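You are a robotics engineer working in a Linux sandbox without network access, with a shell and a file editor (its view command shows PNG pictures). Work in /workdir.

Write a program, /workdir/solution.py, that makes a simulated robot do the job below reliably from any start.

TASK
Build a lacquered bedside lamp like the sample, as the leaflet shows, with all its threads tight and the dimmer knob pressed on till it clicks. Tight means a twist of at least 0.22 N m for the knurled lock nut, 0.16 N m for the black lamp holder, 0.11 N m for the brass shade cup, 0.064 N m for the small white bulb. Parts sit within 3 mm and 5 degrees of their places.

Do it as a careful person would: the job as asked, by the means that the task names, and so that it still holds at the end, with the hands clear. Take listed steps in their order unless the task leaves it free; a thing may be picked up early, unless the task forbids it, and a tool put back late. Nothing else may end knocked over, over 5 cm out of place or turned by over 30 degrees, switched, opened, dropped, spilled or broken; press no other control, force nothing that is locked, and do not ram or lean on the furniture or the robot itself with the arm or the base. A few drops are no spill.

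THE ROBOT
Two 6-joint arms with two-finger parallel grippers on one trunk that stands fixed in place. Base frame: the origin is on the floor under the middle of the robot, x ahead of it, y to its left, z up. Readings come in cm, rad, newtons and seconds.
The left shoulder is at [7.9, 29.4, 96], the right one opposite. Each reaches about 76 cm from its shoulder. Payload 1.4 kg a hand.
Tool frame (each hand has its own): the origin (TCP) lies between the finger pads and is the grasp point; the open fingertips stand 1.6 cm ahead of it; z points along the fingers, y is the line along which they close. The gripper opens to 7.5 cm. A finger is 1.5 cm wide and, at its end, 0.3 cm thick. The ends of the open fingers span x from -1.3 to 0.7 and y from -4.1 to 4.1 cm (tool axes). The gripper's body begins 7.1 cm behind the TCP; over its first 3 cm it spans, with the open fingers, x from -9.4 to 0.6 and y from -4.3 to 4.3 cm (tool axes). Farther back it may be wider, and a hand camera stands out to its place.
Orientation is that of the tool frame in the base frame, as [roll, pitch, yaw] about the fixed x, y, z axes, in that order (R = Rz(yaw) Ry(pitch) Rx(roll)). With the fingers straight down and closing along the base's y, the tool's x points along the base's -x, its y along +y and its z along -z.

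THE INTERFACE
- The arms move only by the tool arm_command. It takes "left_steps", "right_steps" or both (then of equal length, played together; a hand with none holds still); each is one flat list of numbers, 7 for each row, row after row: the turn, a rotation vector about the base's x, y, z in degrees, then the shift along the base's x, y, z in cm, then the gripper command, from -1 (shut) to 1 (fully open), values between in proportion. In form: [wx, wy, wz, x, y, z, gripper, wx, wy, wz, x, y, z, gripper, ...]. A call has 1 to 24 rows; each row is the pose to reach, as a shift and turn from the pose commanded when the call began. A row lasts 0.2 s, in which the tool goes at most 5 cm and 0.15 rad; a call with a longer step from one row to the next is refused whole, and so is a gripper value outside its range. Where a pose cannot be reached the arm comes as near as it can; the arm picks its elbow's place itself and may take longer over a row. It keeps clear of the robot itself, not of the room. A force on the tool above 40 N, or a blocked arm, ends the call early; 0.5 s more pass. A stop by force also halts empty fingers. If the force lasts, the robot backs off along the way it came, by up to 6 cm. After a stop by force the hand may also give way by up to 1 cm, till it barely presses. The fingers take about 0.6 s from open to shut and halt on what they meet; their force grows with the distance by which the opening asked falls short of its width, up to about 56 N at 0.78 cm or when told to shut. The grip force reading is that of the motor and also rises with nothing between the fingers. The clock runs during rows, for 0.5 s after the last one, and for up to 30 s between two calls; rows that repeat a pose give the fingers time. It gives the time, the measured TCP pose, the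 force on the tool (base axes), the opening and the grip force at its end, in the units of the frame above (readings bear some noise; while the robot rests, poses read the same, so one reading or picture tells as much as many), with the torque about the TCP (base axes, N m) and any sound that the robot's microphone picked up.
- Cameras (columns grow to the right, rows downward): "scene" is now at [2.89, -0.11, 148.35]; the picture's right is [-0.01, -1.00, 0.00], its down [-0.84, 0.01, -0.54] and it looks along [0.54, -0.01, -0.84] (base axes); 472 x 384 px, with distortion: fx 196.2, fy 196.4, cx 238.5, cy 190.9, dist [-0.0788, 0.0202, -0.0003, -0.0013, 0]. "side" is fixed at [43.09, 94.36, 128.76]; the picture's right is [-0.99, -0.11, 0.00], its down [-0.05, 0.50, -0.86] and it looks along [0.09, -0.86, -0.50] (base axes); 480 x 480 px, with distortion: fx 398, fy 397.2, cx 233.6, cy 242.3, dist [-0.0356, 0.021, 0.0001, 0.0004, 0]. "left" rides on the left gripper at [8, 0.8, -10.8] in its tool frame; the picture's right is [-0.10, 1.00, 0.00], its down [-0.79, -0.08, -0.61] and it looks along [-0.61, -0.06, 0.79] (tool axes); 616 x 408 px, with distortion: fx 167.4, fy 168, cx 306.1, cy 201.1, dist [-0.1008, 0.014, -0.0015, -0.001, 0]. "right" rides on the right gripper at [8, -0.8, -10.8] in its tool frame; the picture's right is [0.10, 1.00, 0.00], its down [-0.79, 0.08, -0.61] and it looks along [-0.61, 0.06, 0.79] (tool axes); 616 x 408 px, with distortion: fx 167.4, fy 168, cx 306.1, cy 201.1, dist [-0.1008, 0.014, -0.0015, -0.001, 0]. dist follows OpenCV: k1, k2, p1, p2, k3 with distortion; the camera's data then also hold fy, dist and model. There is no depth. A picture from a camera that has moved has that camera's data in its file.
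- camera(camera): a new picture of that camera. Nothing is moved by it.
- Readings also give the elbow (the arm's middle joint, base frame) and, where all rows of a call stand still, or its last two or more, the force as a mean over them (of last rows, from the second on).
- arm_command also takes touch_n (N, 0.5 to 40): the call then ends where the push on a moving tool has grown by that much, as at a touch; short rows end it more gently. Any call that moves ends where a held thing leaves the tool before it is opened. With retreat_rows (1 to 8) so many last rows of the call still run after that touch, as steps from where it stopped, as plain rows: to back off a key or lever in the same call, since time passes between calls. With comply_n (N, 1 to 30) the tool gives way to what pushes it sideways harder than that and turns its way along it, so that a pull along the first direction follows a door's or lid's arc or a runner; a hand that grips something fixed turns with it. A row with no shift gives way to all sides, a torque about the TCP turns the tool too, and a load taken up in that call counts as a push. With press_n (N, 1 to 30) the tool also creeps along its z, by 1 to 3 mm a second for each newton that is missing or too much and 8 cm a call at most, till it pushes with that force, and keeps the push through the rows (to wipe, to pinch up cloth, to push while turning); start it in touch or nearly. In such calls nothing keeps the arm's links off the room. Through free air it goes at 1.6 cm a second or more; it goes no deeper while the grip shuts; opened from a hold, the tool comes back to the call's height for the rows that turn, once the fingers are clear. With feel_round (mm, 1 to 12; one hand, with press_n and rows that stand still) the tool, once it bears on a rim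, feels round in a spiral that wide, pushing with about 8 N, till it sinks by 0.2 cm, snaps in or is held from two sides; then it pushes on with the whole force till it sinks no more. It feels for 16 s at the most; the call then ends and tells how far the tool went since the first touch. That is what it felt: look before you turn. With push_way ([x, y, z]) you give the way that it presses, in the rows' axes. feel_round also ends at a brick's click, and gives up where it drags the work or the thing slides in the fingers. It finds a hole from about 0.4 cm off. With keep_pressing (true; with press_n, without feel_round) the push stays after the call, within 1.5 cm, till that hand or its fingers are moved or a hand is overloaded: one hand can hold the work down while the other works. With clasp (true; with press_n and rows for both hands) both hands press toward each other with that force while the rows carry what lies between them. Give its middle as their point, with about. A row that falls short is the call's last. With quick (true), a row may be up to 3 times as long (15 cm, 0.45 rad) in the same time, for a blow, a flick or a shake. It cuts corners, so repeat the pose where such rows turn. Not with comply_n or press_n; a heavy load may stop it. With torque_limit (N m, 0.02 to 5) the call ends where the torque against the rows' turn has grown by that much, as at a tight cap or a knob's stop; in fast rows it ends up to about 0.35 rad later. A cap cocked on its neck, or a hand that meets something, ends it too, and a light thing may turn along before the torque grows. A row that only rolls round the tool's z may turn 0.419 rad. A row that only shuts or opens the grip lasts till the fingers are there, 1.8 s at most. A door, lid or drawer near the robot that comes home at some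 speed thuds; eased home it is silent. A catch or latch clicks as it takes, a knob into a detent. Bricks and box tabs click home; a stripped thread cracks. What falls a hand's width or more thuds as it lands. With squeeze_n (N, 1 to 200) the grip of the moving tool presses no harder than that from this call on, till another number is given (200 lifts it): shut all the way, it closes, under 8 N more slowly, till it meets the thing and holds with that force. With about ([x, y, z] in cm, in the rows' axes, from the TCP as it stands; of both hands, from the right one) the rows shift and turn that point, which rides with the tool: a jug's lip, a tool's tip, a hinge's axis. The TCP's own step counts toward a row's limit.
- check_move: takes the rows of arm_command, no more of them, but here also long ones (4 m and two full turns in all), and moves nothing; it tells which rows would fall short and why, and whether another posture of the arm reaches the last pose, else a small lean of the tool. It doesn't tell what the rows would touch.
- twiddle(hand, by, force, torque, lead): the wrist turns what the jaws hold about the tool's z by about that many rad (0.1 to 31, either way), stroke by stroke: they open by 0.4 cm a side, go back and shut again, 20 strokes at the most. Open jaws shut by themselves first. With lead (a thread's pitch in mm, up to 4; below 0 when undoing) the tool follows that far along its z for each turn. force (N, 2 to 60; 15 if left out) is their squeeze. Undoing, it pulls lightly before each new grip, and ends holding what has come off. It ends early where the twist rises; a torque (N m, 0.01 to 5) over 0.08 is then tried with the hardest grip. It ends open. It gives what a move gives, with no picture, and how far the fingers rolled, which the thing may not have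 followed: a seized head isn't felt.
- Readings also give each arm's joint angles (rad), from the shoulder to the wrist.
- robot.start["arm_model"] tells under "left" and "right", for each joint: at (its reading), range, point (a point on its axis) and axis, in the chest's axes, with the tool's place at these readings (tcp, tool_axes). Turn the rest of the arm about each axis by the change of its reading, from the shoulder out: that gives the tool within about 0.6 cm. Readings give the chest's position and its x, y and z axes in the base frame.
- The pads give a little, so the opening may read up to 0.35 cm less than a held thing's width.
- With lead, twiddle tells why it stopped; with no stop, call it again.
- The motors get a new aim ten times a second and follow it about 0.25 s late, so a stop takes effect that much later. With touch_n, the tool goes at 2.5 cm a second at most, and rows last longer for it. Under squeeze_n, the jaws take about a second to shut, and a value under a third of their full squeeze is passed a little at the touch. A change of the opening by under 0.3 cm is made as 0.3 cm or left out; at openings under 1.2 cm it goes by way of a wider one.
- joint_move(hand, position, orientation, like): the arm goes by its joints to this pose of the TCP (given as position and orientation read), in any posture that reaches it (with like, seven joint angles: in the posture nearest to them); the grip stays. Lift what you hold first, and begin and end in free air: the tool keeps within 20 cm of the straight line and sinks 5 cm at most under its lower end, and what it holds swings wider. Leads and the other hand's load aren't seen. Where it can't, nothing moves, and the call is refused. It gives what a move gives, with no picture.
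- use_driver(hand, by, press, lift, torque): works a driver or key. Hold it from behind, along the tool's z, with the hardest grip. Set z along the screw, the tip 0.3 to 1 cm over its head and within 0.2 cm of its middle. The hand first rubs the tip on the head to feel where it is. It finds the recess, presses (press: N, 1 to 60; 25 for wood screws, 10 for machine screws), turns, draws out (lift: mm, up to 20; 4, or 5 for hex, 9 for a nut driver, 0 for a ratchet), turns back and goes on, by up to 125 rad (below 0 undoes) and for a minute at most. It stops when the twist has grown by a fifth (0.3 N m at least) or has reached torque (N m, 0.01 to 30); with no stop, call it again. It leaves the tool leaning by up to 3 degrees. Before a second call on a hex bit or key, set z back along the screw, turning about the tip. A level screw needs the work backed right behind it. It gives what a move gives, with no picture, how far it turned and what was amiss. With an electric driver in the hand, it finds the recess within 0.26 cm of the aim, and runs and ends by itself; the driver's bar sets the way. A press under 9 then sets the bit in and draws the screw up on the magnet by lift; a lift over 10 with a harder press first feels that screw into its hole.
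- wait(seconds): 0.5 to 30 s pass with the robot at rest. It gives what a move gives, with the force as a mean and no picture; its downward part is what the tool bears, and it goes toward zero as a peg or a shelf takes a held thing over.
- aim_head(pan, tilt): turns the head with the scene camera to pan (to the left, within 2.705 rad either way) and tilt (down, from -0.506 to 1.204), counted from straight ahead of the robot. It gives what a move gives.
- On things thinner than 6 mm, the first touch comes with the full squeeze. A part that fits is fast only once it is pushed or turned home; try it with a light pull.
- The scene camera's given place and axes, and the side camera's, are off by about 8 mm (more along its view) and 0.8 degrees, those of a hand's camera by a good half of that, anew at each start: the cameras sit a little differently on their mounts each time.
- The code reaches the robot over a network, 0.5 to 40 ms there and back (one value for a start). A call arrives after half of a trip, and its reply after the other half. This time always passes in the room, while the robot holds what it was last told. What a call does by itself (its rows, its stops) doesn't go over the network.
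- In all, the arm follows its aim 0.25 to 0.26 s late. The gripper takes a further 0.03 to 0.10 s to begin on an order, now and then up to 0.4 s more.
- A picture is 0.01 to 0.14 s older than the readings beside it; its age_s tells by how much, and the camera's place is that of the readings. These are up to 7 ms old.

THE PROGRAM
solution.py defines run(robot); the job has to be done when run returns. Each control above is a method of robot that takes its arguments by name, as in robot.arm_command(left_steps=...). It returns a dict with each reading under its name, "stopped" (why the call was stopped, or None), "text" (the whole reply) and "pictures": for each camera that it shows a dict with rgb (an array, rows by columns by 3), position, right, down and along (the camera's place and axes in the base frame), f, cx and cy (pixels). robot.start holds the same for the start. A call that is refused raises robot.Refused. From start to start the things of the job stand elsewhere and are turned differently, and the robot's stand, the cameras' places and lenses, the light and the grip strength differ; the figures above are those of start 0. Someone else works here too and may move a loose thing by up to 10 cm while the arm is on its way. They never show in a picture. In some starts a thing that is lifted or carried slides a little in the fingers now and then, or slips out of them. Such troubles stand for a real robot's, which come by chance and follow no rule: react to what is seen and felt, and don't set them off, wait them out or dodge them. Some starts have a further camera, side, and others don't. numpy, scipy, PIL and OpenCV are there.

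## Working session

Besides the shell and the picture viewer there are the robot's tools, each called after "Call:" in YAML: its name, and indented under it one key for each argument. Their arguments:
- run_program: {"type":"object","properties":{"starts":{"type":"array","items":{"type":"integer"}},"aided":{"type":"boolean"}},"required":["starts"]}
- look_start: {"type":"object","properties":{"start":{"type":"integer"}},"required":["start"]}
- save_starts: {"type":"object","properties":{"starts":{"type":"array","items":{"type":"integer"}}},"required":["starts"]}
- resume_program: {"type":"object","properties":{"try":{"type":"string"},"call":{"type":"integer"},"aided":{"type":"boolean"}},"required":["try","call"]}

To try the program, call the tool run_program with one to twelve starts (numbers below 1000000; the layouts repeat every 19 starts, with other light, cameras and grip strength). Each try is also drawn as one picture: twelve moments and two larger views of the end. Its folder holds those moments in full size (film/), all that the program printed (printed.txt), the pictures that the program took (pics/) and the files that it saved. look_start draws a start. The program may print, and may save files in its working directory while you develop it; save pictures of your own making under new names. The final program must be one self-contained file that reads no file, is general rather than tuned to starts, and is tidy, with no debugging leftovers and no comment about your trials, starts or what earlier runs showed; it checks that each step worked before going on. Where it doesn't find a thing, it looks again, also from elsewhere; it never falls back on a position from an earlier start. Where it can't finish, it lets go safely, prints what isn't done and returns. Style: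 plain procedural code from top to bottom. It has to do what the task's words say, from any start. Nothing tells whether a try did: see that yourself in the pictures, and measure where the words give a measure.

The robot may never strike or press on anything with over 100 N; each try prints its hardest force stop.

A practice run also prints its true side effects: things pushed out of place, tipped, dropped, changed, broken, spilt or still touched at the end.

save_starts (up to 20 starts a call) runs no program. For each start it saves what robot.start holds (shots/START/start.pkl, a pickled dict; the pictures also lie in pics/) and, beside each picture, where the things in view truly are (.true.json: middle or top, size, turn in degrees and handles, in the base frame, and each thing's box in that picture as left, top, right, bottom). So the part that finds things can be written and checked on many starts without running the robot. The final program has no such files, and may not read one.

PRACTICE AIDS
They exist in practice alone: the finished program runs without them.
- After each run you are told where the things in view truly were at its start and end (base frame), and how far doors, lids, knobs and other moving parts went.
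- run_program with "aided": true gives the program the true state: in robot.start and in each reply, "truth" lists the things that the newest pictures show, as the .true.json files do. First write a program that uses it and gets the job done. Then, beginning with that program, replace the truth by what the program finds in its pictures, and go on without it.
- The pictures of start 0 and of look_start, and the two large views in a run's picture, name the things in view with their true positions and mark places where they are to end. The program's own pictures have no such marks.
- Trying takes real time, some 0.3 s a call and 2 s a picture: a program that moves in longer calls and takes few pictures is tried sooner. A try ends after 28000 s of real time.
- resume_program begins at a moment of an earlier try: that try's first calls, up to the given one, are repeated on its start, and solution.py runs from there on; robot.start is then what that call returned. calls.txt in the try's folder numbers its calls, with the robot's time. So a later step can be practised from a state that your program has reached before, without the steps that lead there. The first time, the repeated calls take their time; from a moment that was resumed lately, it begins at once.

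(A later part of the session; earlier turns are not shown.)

```bash
cd /workdir; cat src/30_vision.py
```

```text
# ---------------------------------------------------------------- pictures

GRID = np.stack(np.meshgrid(np.arange(15, 85, 0.25), np.arange(-65, 70, 0.25), [TABLE], indexing="ij"), -1)[:, :, 0]
HUES = {"red": (335, 378), "yellow": (18, 70), "green": (95, 185), "blue": (195, 270)}


def camera_frame(data):
    return frame(data["position"], Rotation.from_matrix(np.array([data["right"], data["down"], data["along"]]).T).as_matrix())


def place_camera(picture):
    """Sets the picture's camera frame and tool frames from the present belief."""
    name = picture["camera"]
    picture["tools"] = {hand: true_tool(hand, picture[hand]) for hand in HANDS}
    carrier, motion = picture["tools"].get(name, (np.eye(4), 0))
    picture["pose"] = carrier @ nudged(picture["mount"], name + " mount")
    picture["motion"] = motion + twists(name + " mount", picture["pose"][:3, 3], carrier[:3, :3])


def project(picture, points):
    """Pixel places of points; far outside the picture for those beside or behind the camera."""
    local = (points - picture["pose"][:3, 3]) @ picture["pose"][:3, :3]
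    ahead = local[..., 2] > 0.25 * np.linalg.norm(local, axis=-1)
    x, y = (np.where(ahead, local[..., k] / np.maximum(local[..., 2], 1e-6), 4.0) for k in (0, 1))
    k1, k2, p1, p2, k3 = picture["dist"]
    r2 = x * x + y * y
    gain = 1 + r2 * (k1 + r2 * (k2 + r2 * k3))
    return np.stack([picture["f"] * (x * gain + 2 * p1 * x * y + p2 * (r2 + 2 * x * x)) + picture["cx"],
                     picture["fy"] * (y * gain + 2 * p2 * x * y + p1 * (r2 + 2 * y * y)) + picture["cy"]], -1)


def sample(image, pixels):
    pixels = np.atleast_3d(pixels.T).T.astype(np.float32) if pixels.ndim == 2 else pixels.astype(np.float32)
    return cv2.remap(image, pixels[..., 0], pixels[..., 1], cv2.INTER_LINEAR)


def free_view(picture):
    """Mask of the pixels that the robot itself does not cover."""
    mask = np.zeros(picture["rgb"].shape[:2], np.uint8)
    mask[3:-3, 3:-3] = 1
    for hand in HANDS:
        state, own = picture[hand], hand == picture["camera"]
        tool = picture["tools"][hand][0]
        pieces = [apply(tool, piece) for piece in fingers(state["width"]) + ([BODY[0] - 1.5 * UP, BODY[1]] if own else BODY)]
        if not own:
            pieces += links(chain(hand, state["motor"])[2])
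        for k, piece in enumerate(pieces):
            pixels = project(picture, piece)
            pixels = pixels[np.abs(pixels).max(1) < 1500]
            if len(pixels):
                hull = cv2.convexHull(pixels.round().astype(np.int32))
                cv2.fillConvexPoly(mask, hull, 0)
                cv2.polylines(mask, [hull], True, 0, 2 + own if k < 4 and STATE["calibrated"] else 17)
    return mask


def links(points):
    """The upper arm, the forearm and the wrist as convex pieces."""
    joint = 3.6 * np.array([[x, y, z] for x in (-1, 1) for y in (-1, 1) for z in (-1, 1)])
    return [np.vstack([points[k] + joint, points[k + 1] + joint]) for k in range(1, 5)]


def develop(data, camera):
    """Makes a picture ready for use, with its colours as shares of the table's colour."""
    picture = dict(data, camera=camera, mount=camera_frame(data), **{hand: posture(hand) for hand in HANDS})
    if camera in HANDS:
        picture["mount"] = np.linalg.inv(chain(camera, ARM[camera]["motor"])[0]) @ picture["mount"]
    place_camera(picture)
    picture["free"] = free_view(picture)
    colours = picture["rgb"].astype(np.float32)
    pixels = project(picture, GRID[70:200:4, 90:450:4].reshape(-1, 3))
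    bare = (sample(picture["free"], pixels)[0] > 0) & ~covered(pixels, [line for _, line in known_outlines(picture)], 3.0)
    seen = sample(colours, pixels)[0][bare]
    if len(seen) > 100:
        ARM.get(camera, STATE)["white"] = np.median(seen[seen.min(1) >= np.percentile(seen.min(1), 30)], axis=0) + 1
    picture["colours"] = colours / ARM.get(camera, STATE)["white"]
    return picture


def colour_masks(colours):
    """Which of the colours, given as shares of the table's, are those of the parts and of the bare table."""
    hue, strength, light = cv2.split(cv2.cvtColor(colours, cv2.COLOR_RGB2HSV))
    coloured = (strength > 0.3) & (strength * light > 0.07)
    masks = {name: coloured & ((hue - low) % 360 < high - low) for name, (low, high) in HUES.items()}
    masks["black"] = (light < 0.45) & (strength * light < 0.12)
    masks["table"] = (light > 0.6) & (strength < 0.16)
    return masks


def seen_from_above(picture, points, lines):
    """The pixel places of points, and which of them the picture shows steeply enough, past the robot and those outlines."""
    free = picture["free"].copy()
    for _, pixels, _ in lines:
        cv2.fillConvexPoly(free, pixels.round().astype(np.int32), 0)
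    pixels, sight = project(picture, points), picture["pose"][:3, 3] - points
    return pixels, (sample(free, pixels) > 0) & (sight[..., 2] > 0.42 * np.linalg.norm(sight, axis=-1))


def top_view(pictures, height):
    """The table as seen from above at that height over it: the pictures' median, past the robot and the known things."""
    grid, layers = GRID + height * UP, []
    for picture in pictures:
        pixels, valid = seen_from_above(picture, grid, [line for _, line in known_outlines(picture)])
        colours = sample(picture["colours"], pixels)
        bare = cv2.erode((colour_masks(colours)["table"] & valid).astype(np.float32), np.ones((5, 5)))[..., None]
        colours *= (cv2.blur(bare, (41, 41))[..., None] + 0.001) / (cv2.blur(colours * bare, (41, 41)) + 0.001)
        layers.append(np.where(valid[..., None], colours, np.inf))
    layers = np.sort(layers, axis=0)
    count = np.isfinite(layers).sum(0, keepdims=True)
    median = sum(np.take_along_axis(layers, np.maximum(count - k, 0) // 2, 0)[0] for k in (0, 1)) / 2
    return np.where(count[0] > 0, median, 1).astype(np.float32), count[0, ..., 0] > 0


def find_spots(pictures, height=0.9):
    """Patches of one colour that stand free on the table: their colour, middle and radius."""
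    colours, valid = top_view(pictures, height)
    masks = colour_masks(colours)
    masks["white"] = masks["table"] & (cv2.GaussianBlur(colours.min(2), (0, 0), 1.0) > 1.06)
    masks["any"] = ~masks["table"]
    spots = []
    for colour in ("red", "yellow", "green", "blue", "black", "white", "any"):
        mask = cv2.morphologyEx(masks[colour].astype(np.uint8), cv2.MORPH_CLOSE, np.ones((3, 3)))
        for contour in cv2.findContours(mask, cv2.RETR_LIST, cv2.CHAIN_APPROX_SIMPLE)[0]:
            hull = cv2.convexHull(contour)
            moments = cv2.moments(hull)
            radius = 0.25 * np.sqrt(moments["m00"] / np.pi)
            if not 0.6 < radius < 9 or cv2.arcLength(hull, True) * 0.25 > 9.5 * radius or cv2.contourArea(contour, True) > 0:
                continue
            middle = np.array([moments["m10"], moments["m01"]]) / moments["m00"]
            rays = hull[:, 0] - middle
            ring = middle + rays * (1 + 4 / np.linalg.norm(rays, axis=1, keepdims=True))
            if sample(masks["table"].astype(np.uint8), ring).mean() > 0.5:
                spots.append(dict(colour=colour, radius=radius, whole=sample(valid.astype(np.uint8), ring).mean() > 0.85,
                                  point=GRID[0, 0] + [0.25 * middle[1], 0.25 * middle[0], height]))
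    return spots


# ---------------------------------------------------------------- fitting the belief to the pictures

def improve(prior, jacobian, residual):
    """One Gauss-Newton step of the belief, from a prior given as mean and inverse covariance."""
    mean, information = prior
    BELIEF["cov"] = np.linalg.inv(information + jacobian.T @ jacobian)
    BELIEF["mean"] = BELIEF["mean"] + BELIEF["cov"] @ (information @ (mean - BELIEF["mean"]) - jacobian.T @ residual)


def align(pictures):
    """Brings the hand cameras' pictures into rough agreement with the first picture by their patches of colour."""
    prior = BELIEF["mean"].copy(), np.linalg.inv(BELIEF["cov"])
    spots = [[spot for spot in find_spots([picture]) if spot["whole"] and spot["colour"] not in ("white", "any")]
             for picture in pictures]
    sights = [np.array([np.linalg.solve(picture["pose"], np.r_[spot["point"], 1])[:3] for spot in found]).reshape(-1, 3)
              for picture, found in zip(pictures, spots)]
    for scale in (4, 3, 2, 1.5, 1, 0.7, 0.5, 0.5):
        seen = []
        for picture, sight in zip(pictures, sights):
            place_camera(picture)
            rays = sight @ picture["pose"][:3, :3].T
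            rays /= rays[:, 2:]
            points = picture["pose"][:3, 3] + rays * (TABLE + 0.9 - picture["pose"][2, 3])
            shifts = picture["motion"][:3] - np.cross(points[:, None], picture["motion"][3:].T).transpose(0, 2, 1)
            seen.append((points[:, :2], (shifts - rays[..., None] * shifts[:, 2:])[:, :2]))
        rows, residuals = [], []
        for found, (points, shifts) in zip(spots[1:], seen[1:]):
            for spot, point, shift in zip(found, points, shifts):
                alike = np.array([each["colour"] == spot["colour"] and 0.6 < spot["radius"] / each["radius"] < 1.7
                                  for each in spots[0]])
                gaps = np.linalg.norm(point - seen[0][0], axis=1) + 100 * ~alike
                k = gaps.argmin()
                weight = 2 / (1 + (gaps[k] / scale) ** 2)
                rows.append(weight * (shift - seen[0][1][k]))
                residuals.append(weight * (point - seen[0][0][k]))
        improve(prior, np.vstack(rows), np.concatenate(residuals))
    for picture in pictures:
        place_camera(picture)


def outline(picture, cloud):
    """Points along the outline of a convex piece, with their pixel places and outward normals; None if out of view."""
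    pixels = project(picture, cloud)
    if np.abs(pixels).max() > 1500:
        return None
    corners = cv2.convexHull(pixels.astype(np.float32), returnPoints=False)[:, 0]
    corners = np.r_[corners, corners[0]]
    sides = np.diff(pixels[corners], axis=0)
    along = np.r_[0, np.cumsum(np.linalg.norm(sides, axis=1))]
    stops = (np.arange(36) + 0.5) / 36 * along[-1]
    side = np.searchsorted(along, stops) - 1
    share = ((stops - along[side]) / np.diff(along)[side])[:, None]
    points = cloud[corners[side]] * (1 - share) + cloud[corners[side + 1]] * share
    normals = sides[side][:, ::-1] * [1, -1] / np.diff(along)[side, None]
    return points, project(picture, points), normals


def find_edges(picture, pixels, normals, span):
    """How far along each normal the nearest strong edge lies, and its contrast."""
    steps = np.arange(-span - 1.5, span + 1.51, 0.25)
    places = (pixels[:, None] + normals[:, None] * steps[:, None]).astype(np.float32)
    colours = cv2.remap(picture["colours"], places[..., 0], places[..., 1], cv2.INTER_CUBIC)
    contrast, outside, steps = np.linalg.norm(colours[:, 6:] - colours[:, :-6], axis=2), colours[:, 6:], steps[3:-3]
    greyness = np.clip(1.6 - 2.5 * np.ptp(outside, axis=2) / (outside.max(2) + 0.05), 0.15, 1)
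    best = (contrast * greyness * np.exp(-0.5 * (steps / span) ** 2))[:, 3:-3].argmax(1) + 3
    row = np.arange(len(pixels))
    for _ in range(3):
        best = np.clip(best - 1 + contrast[row[:, None], best[:, None] + [-1, 0, 1]].argmax(1), 2, len(steps) - 3)
    before, peak, after = (contrast[row, best + k] for k in (-2, 0, 2))
    return steps[best] + np.clip(0.25 * (before - after) / np.minimum(before - 2 * peak + after, -1e-6), -0.5, 0.5), peak


def covered(pixels, lines, margin):
    """Which pixel places lie inside any of the outlines, or within the margin of one."""
    inside = np.zeros(len(pixels), bool)
    for _, places, normals in lines:
        inside |= (pixels @ normals.T - (places * normals).sum(1)).max(1) < margin
    return inside


def measure(picture, line, usable, span):
    """Compares an outline with the picture: the gaps in pixels, their contrast, and how a twist of the thing moves them."""
    points, pixels, normals = (part[usable] for part in line)
    gaps, contrast = find_edges(picture, pixels, normals, span)
    slopes = ((project(picture, points[:, None] + 0.01 * np.eye(3)) - pixels[:, None]) * normals[:, None]).sum(2) / 0.01
    return -gaps, contrast, np.c_[slopes, np.cross(points, slopes)]


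def outlines(picture, kind, pose):
    return [outline(picture, apply(pose, cloud)) for cloud in clouds(kind)]


def compare(picture, kind, lines, others, span):
    """Measures what can be seen of a thing's outline past the robot and the other things."""
    results = []
    for line in lines if kind in ("holder", "bulb") else lines[:1]:
        if line is not None:
            usable = sample(picture["free"], line[1])[0] > 0
            usable &= ~covered(line[1], others, 2.0) & ~covered(line[1], [o for o in lines if o and o is not line], 1.0)
            if usable.sum() > 5:
                results.append(measure(picture, line, usable, span))
    return [np.concatenate(part) for part in zip(*results)]


def trust(gaps, contrast, span):
    return np.clip(contrast / 0.2 - 0.2, 0, 1) / (1 + (gaps / (0.3 * span)) ** 2)


def adjust(pictures, spans=(3, 2, 1.5), prior=None):
    """Fits the belief to the outlines of the things in the pictures."""
    prior = prior or (BELIEF["mean"].copy(), np.linalg.inv(BELIEF["cov"]))
    things = placed_things()
    for span in spans:
        rows, residuals = [np.zeros((0, len(prior[0])))], [np.zeros(0)]
        for picture in pictures:
            place_camera(picture)
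            poses = [room_pose(thing, picture["tools"]) for thing in things]
            lines = [outlines(picture, thing["kind"], pose) for thing, (pose, _) in zip(things, poses)]
            picture["match"] = {}
            for thing, (_, motion), own in zip(things, poses, lines):
                others = [line for group in lines if group is not own for line in group if line]
                result = compare(picture, thing["kind"], own, others, span)
                if not result or (thing["kind"], thing["on"]) == ("bulb", "table"):
                    continue
                gaps, contrast, slopes = result
                weights = trust(gaps, contrast, span)
                picture["match"][thing["name"]] = weights.mean(), len(gaps)
                picture.setdefault("gaps", {})[thing["name"]] = gaps, contrast  #D
                if weights.mean() > 0.3 * (span < 2.5):
                    block = np.c_[slopes @ (motion - picture["motion"]), gaps]
                    block -= 0.6 * weights @ block / (weights.sum() + 1)
                    block *= np.sqrt(weights)[:, None] / (0.3 if thing["kind"] == "base" else 0.7)
                    rows.append(block[:, :-1])
                    residuals.append(block[:, -1])
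        improve(prior, np.vstack(rows), np.concatenate(residuals))
    for picture in pictures:
        place_camera(picture)


def colour_share(pictures, colour, points):
    """The share of these points that show the colour, wherever the pictures show them. Glare counts half."""
< truncated lines 281-303 >
...g in this frame cannot be made out."""
    cloud, eye = apply(pose, clouds(kind)[0]), picture["pose"][:3, 3]
    distance, lowest = np.linalg.norm(cloud.mean(0) - eye), cloud[:, 2].min()
    return [line for colour, line in picture["known"] if colour == KINDS[kind][0]
            or line[0][:, 2].max() > lowest + 0.5 and np.linalg.norm(line[0] - eye, axis=1).min() < distance]


def fit_outline(pictures, kind, pose, freedom, spans=(5, 3, 2, 1.5)):
    """Shifts and turns a frame, as the columns of freedom allow, till a thing of that kind fits the pictures.

    Gives how well it fits then, and the frame."""
    others = [hiding(picture, kind, pose) for picture in pictures]
    for span in spans:
        results = [compare(picture, kind, outlines(picture, kind, pose), lines, span) for picture, lines in zip(pictures, others)]
        if not any(results):
            return 0.0, pose
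        gaps, contrast, slopes = (np.concatenate(part) for part in zip(*filter(None, results)))
        weights = trust(gaps, contrast, span)
        if weights.mean() < 0.12:
            return 0.0, pose
        slopes = np.c_[slopes[:, :3], slopes[:, 3:] - np.cross(pose[:3, 3], slopes[:, :3])] @ freedom
        step = -freedom @ np.linalg.solve(slopes.T @ (slopes * weights[:, None]) + np.eye(6), slopes.T @ (weights * gaps))
        pose = frame(pose[:3, 3] + step[:3], turn(step[3:]) @ pose[:3, :3])
    return weights.sum() / (len(weights) + 15) * min(1, 0.2 + 1.5 * shows_colour(pictures, kind, pose)), pose


def best_of(fits):
    return max(fits, key=lambda fit: fit[0], default=(0.0, None))


def try_kind(pictures, kind, point):
    """Fits an upright thing on the table near a point. The sample differs from the bare base by its shade."""
    score, pose = fit_outline(pictures, kind, frame([*point[:2], TABLE]), np.diag([1.0, 1, 0, 0, 0, 0]))
    if kind in ("base", "sample") and score > 0 and not STATE["calibrated"]:
        shaded = colour_share(pictures, "yellow", apply(pose, np.linspace(21 * UP, 27 * UP, 10))) > 0.35
        score *= shaded == (kind == "sample")
    return score, pose


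def follow_up(pictures, thing, sigma):
    """Looks round about a thing's believed place, in case it has moved by about sigma. Gives its new frame, or None."""
    kind, carrier, pose = thing["kind"], carrier_of(thing)[0], room_pose(thing)[0]
    freedom = np.kron(np.eye(2), carrier[:3, :3]) * sigma
    for picture in pictures:
        picture["known"] = known_outlines(picture, thing)
    doubtful = thing.get("fallen") and thing["on"] in HANDS and len(pictures) > 1 and kind not in EITHER_WAY_UP
    near = fit_outline(pictures, kind, pose, 0.2 * freedom, (3, 2, 1.5))
    far = best_of(fit_outline(pictures, kind, start, freedom, (span, span, 5, 3, 2, 1.5))
                  for start in [pose] + [upside_down(kind, pose)] * bool(doubtful) for span in (6, 12))
    log("    follow", thing["name"], near[0], far[0], (np.linalg.inv(pose) @ far[1])[:3, 2:].T.ravel(), level=2)  #D
    if far[0] > max(near[0] + (0.16 if thing["on"] == "base" else 0.08), 0.25):
        log("  MOVED", thing["name"], near[0], far[0], far[1][:3, 3] - pose[:3, 3], far[1][:3, 2], level=0)  #D
        return np.linalg.inv(carrier) @ far[1]
    return None


def colour_votes(pictures, colour, layer):
    """For each point of a level layer, the share of the pictures that show a colour there which no known thing accounts for."""
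    votes, count = np.zeros(layer.shape[:2], np.float32), 0.7
    for picture in pictures:
        pixels, valid = seen_from_above(picture, layer, [
            line for own_colour, line in picture["known"] if own_colour == colour or line[0][:, 2].max() > layer[0, 0, 2]])
        masks = colour_masks(sample(picture["colours"], pixels))
        glossy_black = ~np.any([masks[name] for name in ("table", *HUES)], axis=0)
        votes += valid & (glossy_black if colour == "black" else masks[colour])
        count = count + valid
    return votes / count


def coloured_places(pictures, kind):
    """The points over the table, the likeliest first, round which a kind's colour shows that was not there at first."""
    grid, size, scores = GRID[::2, ::2] + np.array([0.6, 1.5, 3.0, 4.0])[:, None, None, None] * UP, radius_of(kind), []
    for layer in grid:
        now, before = (colour_votes(each, KINDS[kind][0], layer) for each in (pictures, STATE["first pictures"]))
        new = np.maximum(now - cv2.dilate(before, np.ones((3, 3))), 0) ** 2
        scores.append(cv2.GaussianBlur(new, (0, 0), size) - 0.6 * cv2.GaussianBlur(new, (0, 0), 4 * size))
    scores, places = np.array(scores), []
    while scores.max() > 0.04 and len(places) < 4:
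        places.append(grid[np.unravel_index(scores.argmax(), scores.shape)])
        scores[np.linalg.norm((grid - places[-1])[..., :2], axis=-1) < 1.5 * size + 1] = 0
    return places


def resting_pose(kind, point, tilt, heading, floor=TABLE):
    """The frame of a thing that lies on a floor with its middle over a point and its axis tilted toward a heading."""
    pose = frame(rotation=Rotation.from_euler("ZY", [heading, tilt], degrees=True).as_matrix())
    points = apply(pose, np.vstack(clouds(kind)))
    pose[:3, 3] = np.r_[point[:2] - 0.5 * height_of(kind) * pose[:2, 2], floor - points[:, 2].min()]
    return pose


def find_fallen(pictures, thing):
    """Looks for a thing in any way that it may have come to rest: upright, upside down, on its side, or on or against another."""
    kind, fits = thing["kind"], []
    for picture in pictures:
        picture["known"] = known_outlines(picture)
    flat, free = np.array([1, 1, 0, 0, 0, 0]), np.array([1, 1, 0.5, 0.15, 0.15, 0.15])
    for point in coloured_places(pictures, kind):
        views = [picture for picture in pictures if sample(picture["free"], project(picture, point + CIRCLE[::8])).all()]
        views = sorted(views, key=lambda picture: np.linalg.norm(picture["pose"][:3, 3] - point))[:8]
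        floor = max(TABLE, point[2] - height_of(kind) / 2)
        starts = [(resting_pose(kind, point, tilt, 0), flat, 0.03 * (tilt > 0)) for tilt in (0, 180)]
        starts += [(resting_pose(kind, point, tilt, 0, floor), free, 0.08 + 0.03 * (tilt > 0)) for tilt in (0, 180)]
        starts += [(resting_pose(kind, point, tilt, heading), free, 0.1) for tilt in (35, 90, 140) for heading in range(0, 360, 45)]
        for pose, freedom, doubt in starts:
            score, pose = fit_outline(views, kind, pose, np.diag(freedom), (7, 5, 4, 3, 2, 1.5))
            if points_of(thing, pose)[:, 2].min() > TABLE - 0.35:
                fits.append((score - doubt, pose, 0.3 * freedom))
    STATE["fits"] = fits  #D
    score, *found = best_of(fits)
    log("  fallen", thing["name"], score, found[0] is not None and (found[0][:3, 3], found[0][:3, 2]), level=0)  #D
    if score > 0.3:
        put(thing, *found)
        thing["fallen"] = True


def table_top(pictures):
    """Mask of the table in a view from above. It begins at the first row that is nearly all bare; the floor may be as grey."""
    colours, valid = top_view(pictures, 0)
    bare = colour_masks(colours)["table"] & valid
    bare[:np.argmax(bare[:, 100:400].mean(1) > 0.8)] = False
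    bare = cv2.erode(bare.astype(np.uint8), np.ones((11, 11)))
    largest = max(cv2.findContours(bare, cv2.RETR_EXTERNAL, cv2.CHAIN_APPROX_SIMPLE)[0], key=cv2.contourArea)
    return cv2.fillConvexPoly(np.zeros_like(bare), cv2.convexHull(largest), 1) > 0


def find_bulb(pictures, near=None):
    """The frame of the lying bulb, or None. It is bluer than the table and its shadow, and its cap is darker than its glass."""
    colours, valid = top_view(pictures, 1.3)
    colours[~STATE["table top"]] = 1
    light = colours.mean(2).clip(0.5, 1.3)
    blue = ((colours[..., 2] - colours[..., :2].mean(2)) / light).clip(-0.02, 0.07)
    odd = (np.ptp(colours, axis=2) > 0.2).astype(np.float32) + 0.3 * ~valid
    region = STATE["table top"] & (near is None or np.linalg.norm(GRID[..., :2] - near[:2], axis=2) < 5.5)
    offsets, best = np.moveaxis(np.mgrid[-20:21, -20:21] * 0.25, 0, -1), (0.0, None)
    for heading in np.radians(np.arange(0, 360, 4)):
        along, across = offsets @ [np.cos(heading), np.sin(heading)], offsets @ [-np.sin(heading), np.cos(heading)]
        size = np.hypot(along / 2.0, across / 1.25)
        glass, cap = np.clip(5 - 5 * size, 0, 1), np.clip(2.8 - 4 * np.maximum(abs(along - 2.85), abs(across)), 0, 1)
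        ring = ((size > 1.15) & (size < 1.9) | (np.hypot(along - 2.85, across) < 1.8)) & (np.hypot(along - 2.7, across) > 1.1) & (size > 1.15)
        glass, cap, ring = (part / part.sum() for part in (glass, cap, ring))
        score = sum(np.tanh(cv2.filter2D(image, -1, kernel) / scale) for image, kernel, scale in (
            (blue, glass - ring, 0.06), (blue, cap - ring, 0.08), (light, glass - ring, 0.4), (light, glass - cap, 0.5)))
        score = region * (score - 2 * cv2.filter2D(odd, -1, glass + ring))
        cell = np.unravel_index(score.argmax(), score.shape)
        if score[cell] > best[0]:
            weights = np.exp(30 * (score - score[cell]))
            best = score[cell], lying_bulb((GRID * weights[..., None]).sum((0, 1)) / weights.sum(), heading)
    STATE["bulb score"] = best[0]  #D
    return best[1] if best[0] > 0.9 else None


def find_pin(pictures):
    """The frame of the knob's pin on the lamp's base, or None. It is less red than the base beside it, and not as bright as glare."""
    headings = np.arange(80, 280, 0.5)
    points = np.array([[on_lamp(height, 4.7 * level_way(heading)) for heading in headings] for height in (2.7, 2.85, 3.0)])
    scores = np.zeros(len(headings) - 40)
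    for picture in pictures:
        pixels = project(picture, points)
        colours, free = sample(picture["colours"], pixels).mean(0), sample(picture["free"], pixels).all(0)
        red, green, _ = ((colours[:-40] + colours[40:]) / 2 - colours[20:-20]).T
        scores += np.clip(np.minimum(red - green, red + 0.1), -0.03, 0.15) * (free[:-40] & free[40:])
    weights = np.maximum(scores - 0.7 * scores.max(), 0) * (np.abs(np.arange(len(scores)) - scores.argmax()) < 16)
    STATE["pin scores"] = scores  #D
    log("  pin", scores.max(), len(pictures), headings[20:-20] @ weights / (weights.sum() + 1e-9))  #D
    return frame(4.7 * level_way(headings[20:-20] @ weights / weights.sum()) + 2.5 * UP) if scores.max() > 0.17 else None


def search(pictures, wanted):
    """Looks in the pictures for the wanted upright things, and places those that it finds."""
    kinds, fits, sites = sorted({thing["kind"] for thing in wanted}), [], []
    spots = [spot for spot in find_spots(pictures)
             if all(np.linalg.norm(spot["point"][:2] - each[:2]) > 1 for each in STATE["clutter"])]
    for picture in pictures:
        picture["known"] = known_outlines(picture)
    for kind in kinds:
        for spot in spots + (find_spots(pictures, 3.9) + find_spots(pictures, 7) if kind == "shade" else []):
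            views = [p for p in pictures if p["pose"][2, 3] - TABLE > 0.35 * np.linalg.norm(p["pose"][:3, 3] - spot["point"])]
            glaring = spot["colour"] == "white" and kind in ("disc", "spacer", "nut", "cup")
            if (spot["colour"] in (KINDS[kind][0], "any") or glaring) and 0.5 < spot["radius"] / radius_of(kind) < 2:
                fits.append((*try_kind(views, kind, spot["point"]), kind))
    for score, pose, kind in sorted(fits, key=lambda fit: -fit[0]):
        gaps = [np.linalg.norm(site["place"] - pose[:3, 3]) for site in sites]
        near = [(gap, site) for gap, site in zip(gaps, sites) if gap < site["radius"] + 0.7 * radius_of(kind)]
        if not near:
            sites.append({"place": pose[:3, 3], "radius": radius_of(kind), kind: (score, pose)})
        elif near[0][0] < 1.5:
            near[0][1].setdefault(kind, (score, pose))
    STATE["sites"] = sites if len(wanted) > 10 else STATE.get("sites")  #D
    scores = np.array([[site.get(thing["kind"], [0])[0] for site in sites] for thing in wanted]).reshape(len(wanted), -1)
    for row, column in zip(*linear_sum_assignment(scores, maximize=True)):
        if scores[row, column] > 0.25:
            put(wanted[row], sites[column][wanted[row]["kind"]][1], [0.5, 0.5, 0, 0, 0, 0])


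def missing_things():
    return [thing for thing in THINGS if thing["anchor"] is None and thing["kind"] != "bulb"]


def fit_of(pictures, thing):
    """How well a thing's outline fitted the pictures when the belief was last adjusted to them."""
    matches = np.array([picture["match"].get(thing["name"], (0, 0)) for picture in pictures])
    return matches[:, 0] @ matches[:, 1] / (matches[:, 1].sum() + 5)


def first_sight(pictures):
    """Finds all things, and with them the errors of the arms and cameras."""
    THINGS[:] = [dict(name=f"{kind} {k}", kind=kind, level=level, anchor=None, on="table", tried=[])
                 for k, (kind, level) in enumerate(PARTS + [("base", 0), ("sample", 0)])]
    start = dict(BELIEF)
    align(pictures)
    for _ in range(2):
        for thing in THINGS:
            lose(thing)
        for _ in range(2):
            if missing_things():
                search(pictures, missing_things())
        size = len(start["mean"])
        mean, cov = BELIEF["mean"].copy(), BELIEF["cov"].copy()
        mean[:size], cov[:size, :size] = start["mean"], start["cov"]
        adjust(pictures, (4, 3, 2, 1.5), (mean, np.linalg.inv(cov)))
    STATE["table top"] = table_top(pictures)
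    place_bulb(pictures)
    known = obstacles()
    STATE["clutter"] = [[*spot["point"][:2], spot["radius"], TABLE + 2.3, TABLE] for spot in find_spots(pictures)
                        if spot["colour"] != "white" and room_around(spot["point"], known) > 1.5]
    for picture in pictures:
        picture["known"] = known_outlines(picture)
    STATE.update({"calibrated": True, "first pictures": pictures})


def place_bulb(pictures):
    bulb = first("bulb")
    if bulb["on"] == "table":
        lose(bulb)
        pose = find_bulb(pictures)
        if pose is not None:
            put(bulb, pose, [0] * 6)


def second_sight(pictures):
    """Finds out which things on the table are no longer where they were, and where they are now."""
    before = [(thing, pose_of(thing)) for thing in placed_things() if thing["on"] == "table" and thing["kind"] != "bulb"]
    for thing, _ in before:
        loosen(thing["name"], [0.1, 0.1, 0, 0, 0, 0])
    adjust(pictures)
    for thing, _ in before:
        if fit_of(pictures, thing) < 0.3:
            log("  gone", thing["name"], fit_of(pictures, thing), level=0)  #D
            lose(thing)
    for thing in missing_things()[::-1]:
        if thing["level"]:
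            find_fallen(pictures, thing)
        if thing["anchor"] is None:
            search(pictures, [thing])
    for thing, pose in before:
        if thing["anchor"] is None:
            put(thing, pose, [0.3, 0.3, 0, 0, 0, 0])
    adjust(pictures)
    place_bulb(pictures)
```

```bash
cd /workdir; cat dev/dbg.py; cat dev/off.py; tail -60 runs/035_start205/full.txt | cut -c1-260
```

```text
import pickle, time, glob, os
np.set_printoptions(precision=2, suppress=True, linewidth=220)
LOG = []
DEV = dict(calls=0, level=1, shots=0, t0=time.time(), full=open('full.txt', 'w'))
def log(*a, level=1):
    a = [tuple(round(float(y), 2) if isinstance(y, (float, np.floating)) else y for y in x) if isinstance(x, tuple) else round(float(x), 2) if isinstance(x, (float, np.floating)) else x for x in a]
    print(DEV['calls'], *a, file=DEV['full'], flush=True)
    if level <= DEV['level']: print(*a)
def wrap(robot):
    class W:
        start = robot.start
        Refused = robot.Refused
        def __getattr__(self, name):
            def f(**kw):
                r = getattr(robot, name)(**kw)
                DEV['calls'] += 1
                if r.get('truth'): DEV['truth'] = r['truth']
                LOG.append((DEV['calls'], name, kw, {k: v for k, v in r.items() if k not in ('pictures', 'text')}, {h: ARM[h]['command'] for h in ARM}))
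                extra = [l for l in r['text'].split('\n') if l and not l.startswith(('left_', 'right_', 'chest', 'head', 't:', 'taken', 'stops so far', 'left joints', 'right joints'))]
                if extra: log('   >>', DEV['calls'], name, extra)
                return r
            return f
    return W()
def overlay(p, scale=2):
    im = cv2.resize((p['colours']*190).clip(0,255).astype(np.uint8), None, fx=scale, fy=scale, interpolation=cv2.INTER_CUBIC)
    ls = [l for t in placed_things() for l in outlines(p, t['kind'], room_pose(t, p['tools'])[0])]
    if p['camera'] in HANDS: ls += [outline(p, apply(p['tools'][p['camera']][0], f)) for f in fingers(p[p['camera']]['width'])]
    for l in ls:
        if l:
            for u in l[1]: cv2.circle(im, tuple(((u+.5)*scale-.5).round().astype(int).tolist()), int(scale>2), (0,255,255), -1)
    return im[::-1, ::-1] if p['camera'] in HANDS else im
def keep_pictures(shown, pictures=None):
    pictures = pictures or shown; DEV["last"] = shown[-1]
    for p in shown:
        cv2.imwrite(f"o{DEV['calls']:04d}{p['camera'][0]}.jpg", overlay(p)[:, :, ::-1], [cv2.IMWRITE_JPEG_QUALITY, 90])
    if DEV.get('save'):
        pickle.dump(([{k: v for k, v in p.items() if k not in ('colours', 'known', 'gaps')} for p in pictures], ARM, BELIEF, THINGS, {k: v for k, v in STATE.items() if k not in ('robot', 'sites', 'first pictures', 'fits')}), open(f"p{DEV['calls']:04d}.pkl", 'wb'))
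def checkpoint(tag):
    log('== checkpoint', tag, 'call', DEV['calls'], 't', STATE['reply']['t'], 'real', round(time.time() - DEV['t0']))
    pickle.dump((ARM, BELIEF, THINGS, {k: v for k, v in STATE.items() if k not in ('robot', 'sites', 'first pictures', 'fits')}), open(f"ck{DEV['calls']}.pkl", 'wb'))
def restore(robot, run, call):
    a, b, t, s = pickle.load(open(f'/workdir/runs/{run}/ck{call}.pkl', 'rb'))
    ARM.update(a); BELIEF.update(b); THINGS[:] = t; STATE.update(s); STATE['robot'] = robot; DEV['calls'] = call
def dump():
    pickle.dump(LOG, open('log.pkl', 'wb'))
def true(word):
    T = DEV.get('truth') or []
    T = T['things'] if isinstance(T, dict) else T
    return [{k: v for k, v in t.items() if k not in ('name', 'box', 'size')} for t in T if word in t['name']]
HALF={'nut':0.43,'holder':1.7,'cup':0.7,'bulb':2.8,'shade':3.9,'crown':1.05,'knob':0.55}
def probe(thing):
    if not DEV.get('probe') or thing['kind'] not in RIMS: return ''
    STATE['robot'].camera(camera='scene')
    return [(t['centre'], t['yaw'], t['tilt']) for t in true('amber' if thing['kind']=='shade' else thing['kind'].split()[-1])]
def base_turn():
    return [t['yaw'] for t in true('cone')] if DEV.get('probe') else ''
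"""offline harness: loads src/*.py, replays pictures of a logged run"""
import sys, glob, pickle, json, time
sys.path.insert(0,'/workdir/dev')
for f in sorted(glob.glob('/workdir/src/*.py')): exec(compile(open(f).read(),f,'exec'),globals())
from camlib import truth
from PIL import Image
np.set_printoptions(precision=3,suppress=True,linewidth=220)
class Fake:
    pass
def survey_pictures(s):
    L=pickle.load(open(glob.glob(f'/workdir/runs/00[89]_start{s}')[0]+'/log.pkl','rb'))
    r=Fake(); r.start=L['start']; ARM.clear(); THINGS.clear(); STATE.clear(); STATE['calibrated']=False
    set_up_arms(r); reset_belief(); pics=[]
    for name,kw,rep in L['log']:
        if name=='camera': pics.append(develop(rep['pictures'][kw['camera']],kw['camera']))
        else: read(rep)
    return pics
def tile(ims,cols,out='/workdir/v/m.png'):
    h=max(i.shape[0] for i in ims);w=max(i.shape[1] for i in ims)
    W=np.zeros((h*((len(ims)+cols-1)//cols),w*cols,3),np.uint8)
    for k,i in enumerate(ims): W[k//cols*h:k//cols*h+i.shape[0],k%cols*w:k%cols*w+i.shape[1]]=i
    Image.fromarray(W).save(out)
COL=dict(red=(255,0,0),yellow=(255,255,0),green=(0,255,0),blue=(0,0,255),black=(255,0,255),white=(0,255,255))
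def kind_of(n):
    for k in KINDS:
        if k in n and not (k=='shade' and 'amber' not in n): return k
def check(s):
    P=[];Q=[];bad=[]
    for T in truth(s):
        k=kind_of(T['name']);c=np.array(T['centre'][:2])
        cand=[apply(pose_of(t),[0,0,2.8*(k=='bulb')])[:2] for t in placed_things() if t['kind']==k]
        d=[np.linalg.norm(p-c) for p in cand]
        if not d or min(d)>3: bad.append(k);continue
        P.append(cand[np.argmin(d)]);Q.append(c)
    P=np.array(P);Q=np.array(Q);A=np.c_[np.tile(np.eye(2),(len(P),1)),((P-P.mean(0))[:,::-1]*[-1,1]).ravel(),(P-P.mean(0)).ravel()]
    x=np.linalg.lstsq(A,(Q-P).ravel(),rcond=None)[0];e=(Q-P).ravel()-A@x
    return bad+[t['kind'] for t in THINGS if t['anchor'] is None],x,np.abs(e).max().round(2),e.std().round(3)
def draw(p,scale=1):
    im=cv2.resize((p['colours']*190).clip(0,255).astype(np.uint8),None,fx=scale,fy=scale,interpolation=cv2.INTER_CUBIC)
    ls=[l for t in placed_things() for l in outlines(p,t['kind'],room_pose(t,p["tools"])[0])]
    if p['camera'] in HANDS: ls+=[outline(p,apply(p['tools'][p['camera']][0],f)) for f in fingers(p[p['camera']]['width'])]
    for l in ls:
        if l:
            for u in l[1]: cv2.circle(im,tuple(((u+.5)*scale-.5).round().astype(int).tolist()),int(scale>2),(0,255,255),-1)
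    return im[::-1,::-1] if p['camera'] in HANDS else im
def load_state(f):
    """loads pNNNN.pkl: returns pictures, restores the state"""
    pics,a,b,t,s=pickle.load(open(f,'rb'))
    ARM.clear();ARM.update(a);BELIEF.update(b);THINGS[:]=t;STATE.update(s)
    for p in pics: p['colours']=p['rgb'].astype(np.float32)/ARM.get(p['camera'],STATE)['white']
    return pics
def rect(p,P,half=2.5,n=300,marks=(),gain=190,grid=False):
    """upright view of the plane through P facing the camera; marks: list of 3D point arrays"""
    C=p['pose'][:3,3];d=P-C;D=np.linalg.norm(d);d=d/D
    r=np.cross(d,[0,0,1]);r/=np.linalg.norm(r);u=np.cross(d,r)
    g=np.linspace(-half,half,n);X,Y=np.meshgrid(g,g)
    uv=project(p,P+X[...,None]*r+Y[...,None]*u).astype(np.float32)
    im=(cv2.remap(p['colours'],uv[...,0],uv[...,1],cv2.INTER_CUBIC)*gain).clip(0,255).astype(np.uint8)
    for M in marks:
        M=np.atleast_2d(M);V=(M-C)*(D/((M-C)@d))[:,None]+C-P
        for x,y in zip(V@r,V@u): cv2.circle(im,(int(round((x/half+1)*(n-1)/2)),int(round((y/half+1)*(n-1)/2))),1,(0,255,255),-1)
    return im
def marks_of(p,t):
    return [l[0] for l in outlines(p,t['kind'],room_pose(t,p['tools'])[0]) if l]
def log(*a,level=1): print(*a)
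1110     via [43.7  24.4  85.15]
1116   pin 0.44 4 170.48
1116   pick knob 16 right 56 0.0 3.7 5.89 [69.98  3.27 74.  ] [-0.  0.  1.]
1116     via [ 54.79 -10.37  89.03]
1119     follow knob 16 0.43 0.43 [-0.   -0.    1.   -0.06 -0.03 -0.  ]
1119   hover (0.54, 36) 0.41 0.0 [-0.07  0.1 ] 0.88
1121     follow knob 16 0.12 0.12 [0.   0.   1.   0.04 0.03 0.  ]
1121   low (0.62, 36) [-0.08  0.12]
1122     down [ 0.03  0.13 -0.06] [  1.12  11.   -18.73   3.61  -0.69   0.18] 0.36
1123     down [ 0.03  0.1  -0.04] [ 0.68  6.01 -9.27 -0.83 -1.06 -0.07] 0.36
1124     down [0.36 0.15 0.84] [ -0.94  10.67 -43.25  16.49  -2.51  -3.82] 0.39
1125     down [-0.32 -0.18 -0.68] [ -0.44 -19.08  53.25 -17.29   0.49  -2.31] 0.29
1125     settle [-0.32 -0.18 -0.68] [ 6.3  20.46 -0.17  7.69  8.84  7.66]
1126     settle [0.65 0.35 1.21] [  0.17  58.71 -88.42  43.57  -1.39  -1.21]
1127     settle [ 0.01  0.14 -0.4 ] [  2.36   6.56 -71.74  19.09   0.34  -0.15]
1128     settle [0.25 0.26 0.32] [ -0.22  57.31 -65.07  13.29  -0.51   0.96]
1129     settle [0.43 0.34 0.95] [ -0.36   1.27 -26.4  -12.2    0.71  -0.21]
1130     settle [0.1  0.11 0.13] [ -0.93  43.88 -32.68   7.46  -0.86  -0.38]
1130     settle [-0.07  0.02 -0.57] [ -0.93  43.88 -32.68   7.46  -0.86  -0.38]
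1131     settle [0.35 0.26 0.17] [  0.35  48.91 -36.46  10.6   -1.5   -0.43]
1132     settle [-0.03  0.15 -0.24] [  1.42  41.84  -8.15 -13.98   3.99   1.38]
1133     settle [ 0.26  0.12 -0.17] [  0.28  51.13 -29.85  10.34  -9.99  -0.39]
1134     settle [ 0.24  0.11 -0.18] [ -0.06  43.11   2.26 -43.9   -1.2    0.49]
1135     settle [ 0.24  0.12 -0.18] [  0.21  43.51   0.88 -48.67  -1.53  -0.94]
1136     settle [ 0.22  0.12 -0.21] [  0.1   44.1    1.48 -54.06   1.79   1.09]
1137     settle [ 0.23  0.08 -0.22] [ -0.68  43.64   1.87 -56.69  -0.58  -0.36]
1138     settle [ 0.28  0.06 -0.17] [ -0.84  47.17  -5.54 -54.16  -0.72  -0.44]
1139     settle [ 0.24  0.02 -0.24] [ -0.3   45.69  -2.1  -55.9   -0.26  -0.14]
1140     settle [ 0.23  0.03 -0.23] [  0.23  44.28   0.93 -59.67   0.2    0.12]
1141     settle [ 0.22  0.05 -0.23] [  0.38  44.81  -0.05 -59.61   0.33   0.2 ]
1142     settle [ 0.22  0.05 -0.23] [  0.    44.81  -0.   -60.21   0.     0.  ]
1143     settle [ 0.22  0.06 -0.24] [  0.15  45.49  -0.97 -60.3    0.13   0.08]
1146   width 0.04
1146 TROUBLE knob 16 1984.7 the fingers did not shut on the knob
1176   fallen knob 16 0.78 (array([70.99,  4.12, 74.  ]), array([0., 0., 1.]))
1176     via [40.3  30.11 89.21]
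1180     via [31.57 40.93 96.64]
1187   pin 0.53 4 169.69
1187 TROUBLE knob 16 2070.2 no hand can take the knob
1224     via [32.91 38.27 93.59]
1230   pin 0.51 4 170.84
1230 TROUBLE knob 16 2150.2 no hand can take the knob
1272   pin 0.6 4 170.01
1272 TROUBLE knob 16 2230.6 no hand can take the knob
1284     via [39.79 13.53 96.73]
1315   pin 0.43 4 170.18
1315 TROUBLE knob 16 2312.0 no hand can take the knob
1326     via [44.89 15.18 99.3 ]
1350     via [38.91 32.6  92.62]
1357   pin 0.58 4 169.96
1357 TROUBLE knob 16 2392.8 no hand can take the knob
1369     via [43.61 11.29 97.73]
1394     via [30.61 39.28 98.07]
1401   pin 0.46 4 170.29
1401 TROUBLE knob 16 2477.6 no hand can take the knob
1413     via [ 45.4   16.78 101.5 ]
1437     via [39.53 29.21 88.32]
1444   pin 0.59 4 170.05
1444 TROUBLE knob 16 2560.7 no hand can take the knob
1449 end 2573.4 real 4879
```

```bash
cd /workdir; ls runs/035_start205 | grep -v '^[op][0-9]' ; ls runs/035_start205/o11[12]* runs/035_start205/o114*
```

```text
calls.txt
ck1052.pkl
ck1078.pkl
ck110.pkl
ck1106.pkl
ck137.pkl
ck164.pkl
ck194.pkl
ck220.pkl
ck248.pkl
ck273.pkl
ck335.pkl
ck575.pkl
ck58.pkl
ck688.pkl
ck857.pkl
ck86.pkl
film
film.png
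full.txt
log.pkl
pics
printed.txt
solution.py
runs/035_start205/o1116r.jpg
runs/035_start205/o1119r.jpg
runs/035_start205/o1121r.jpg
```

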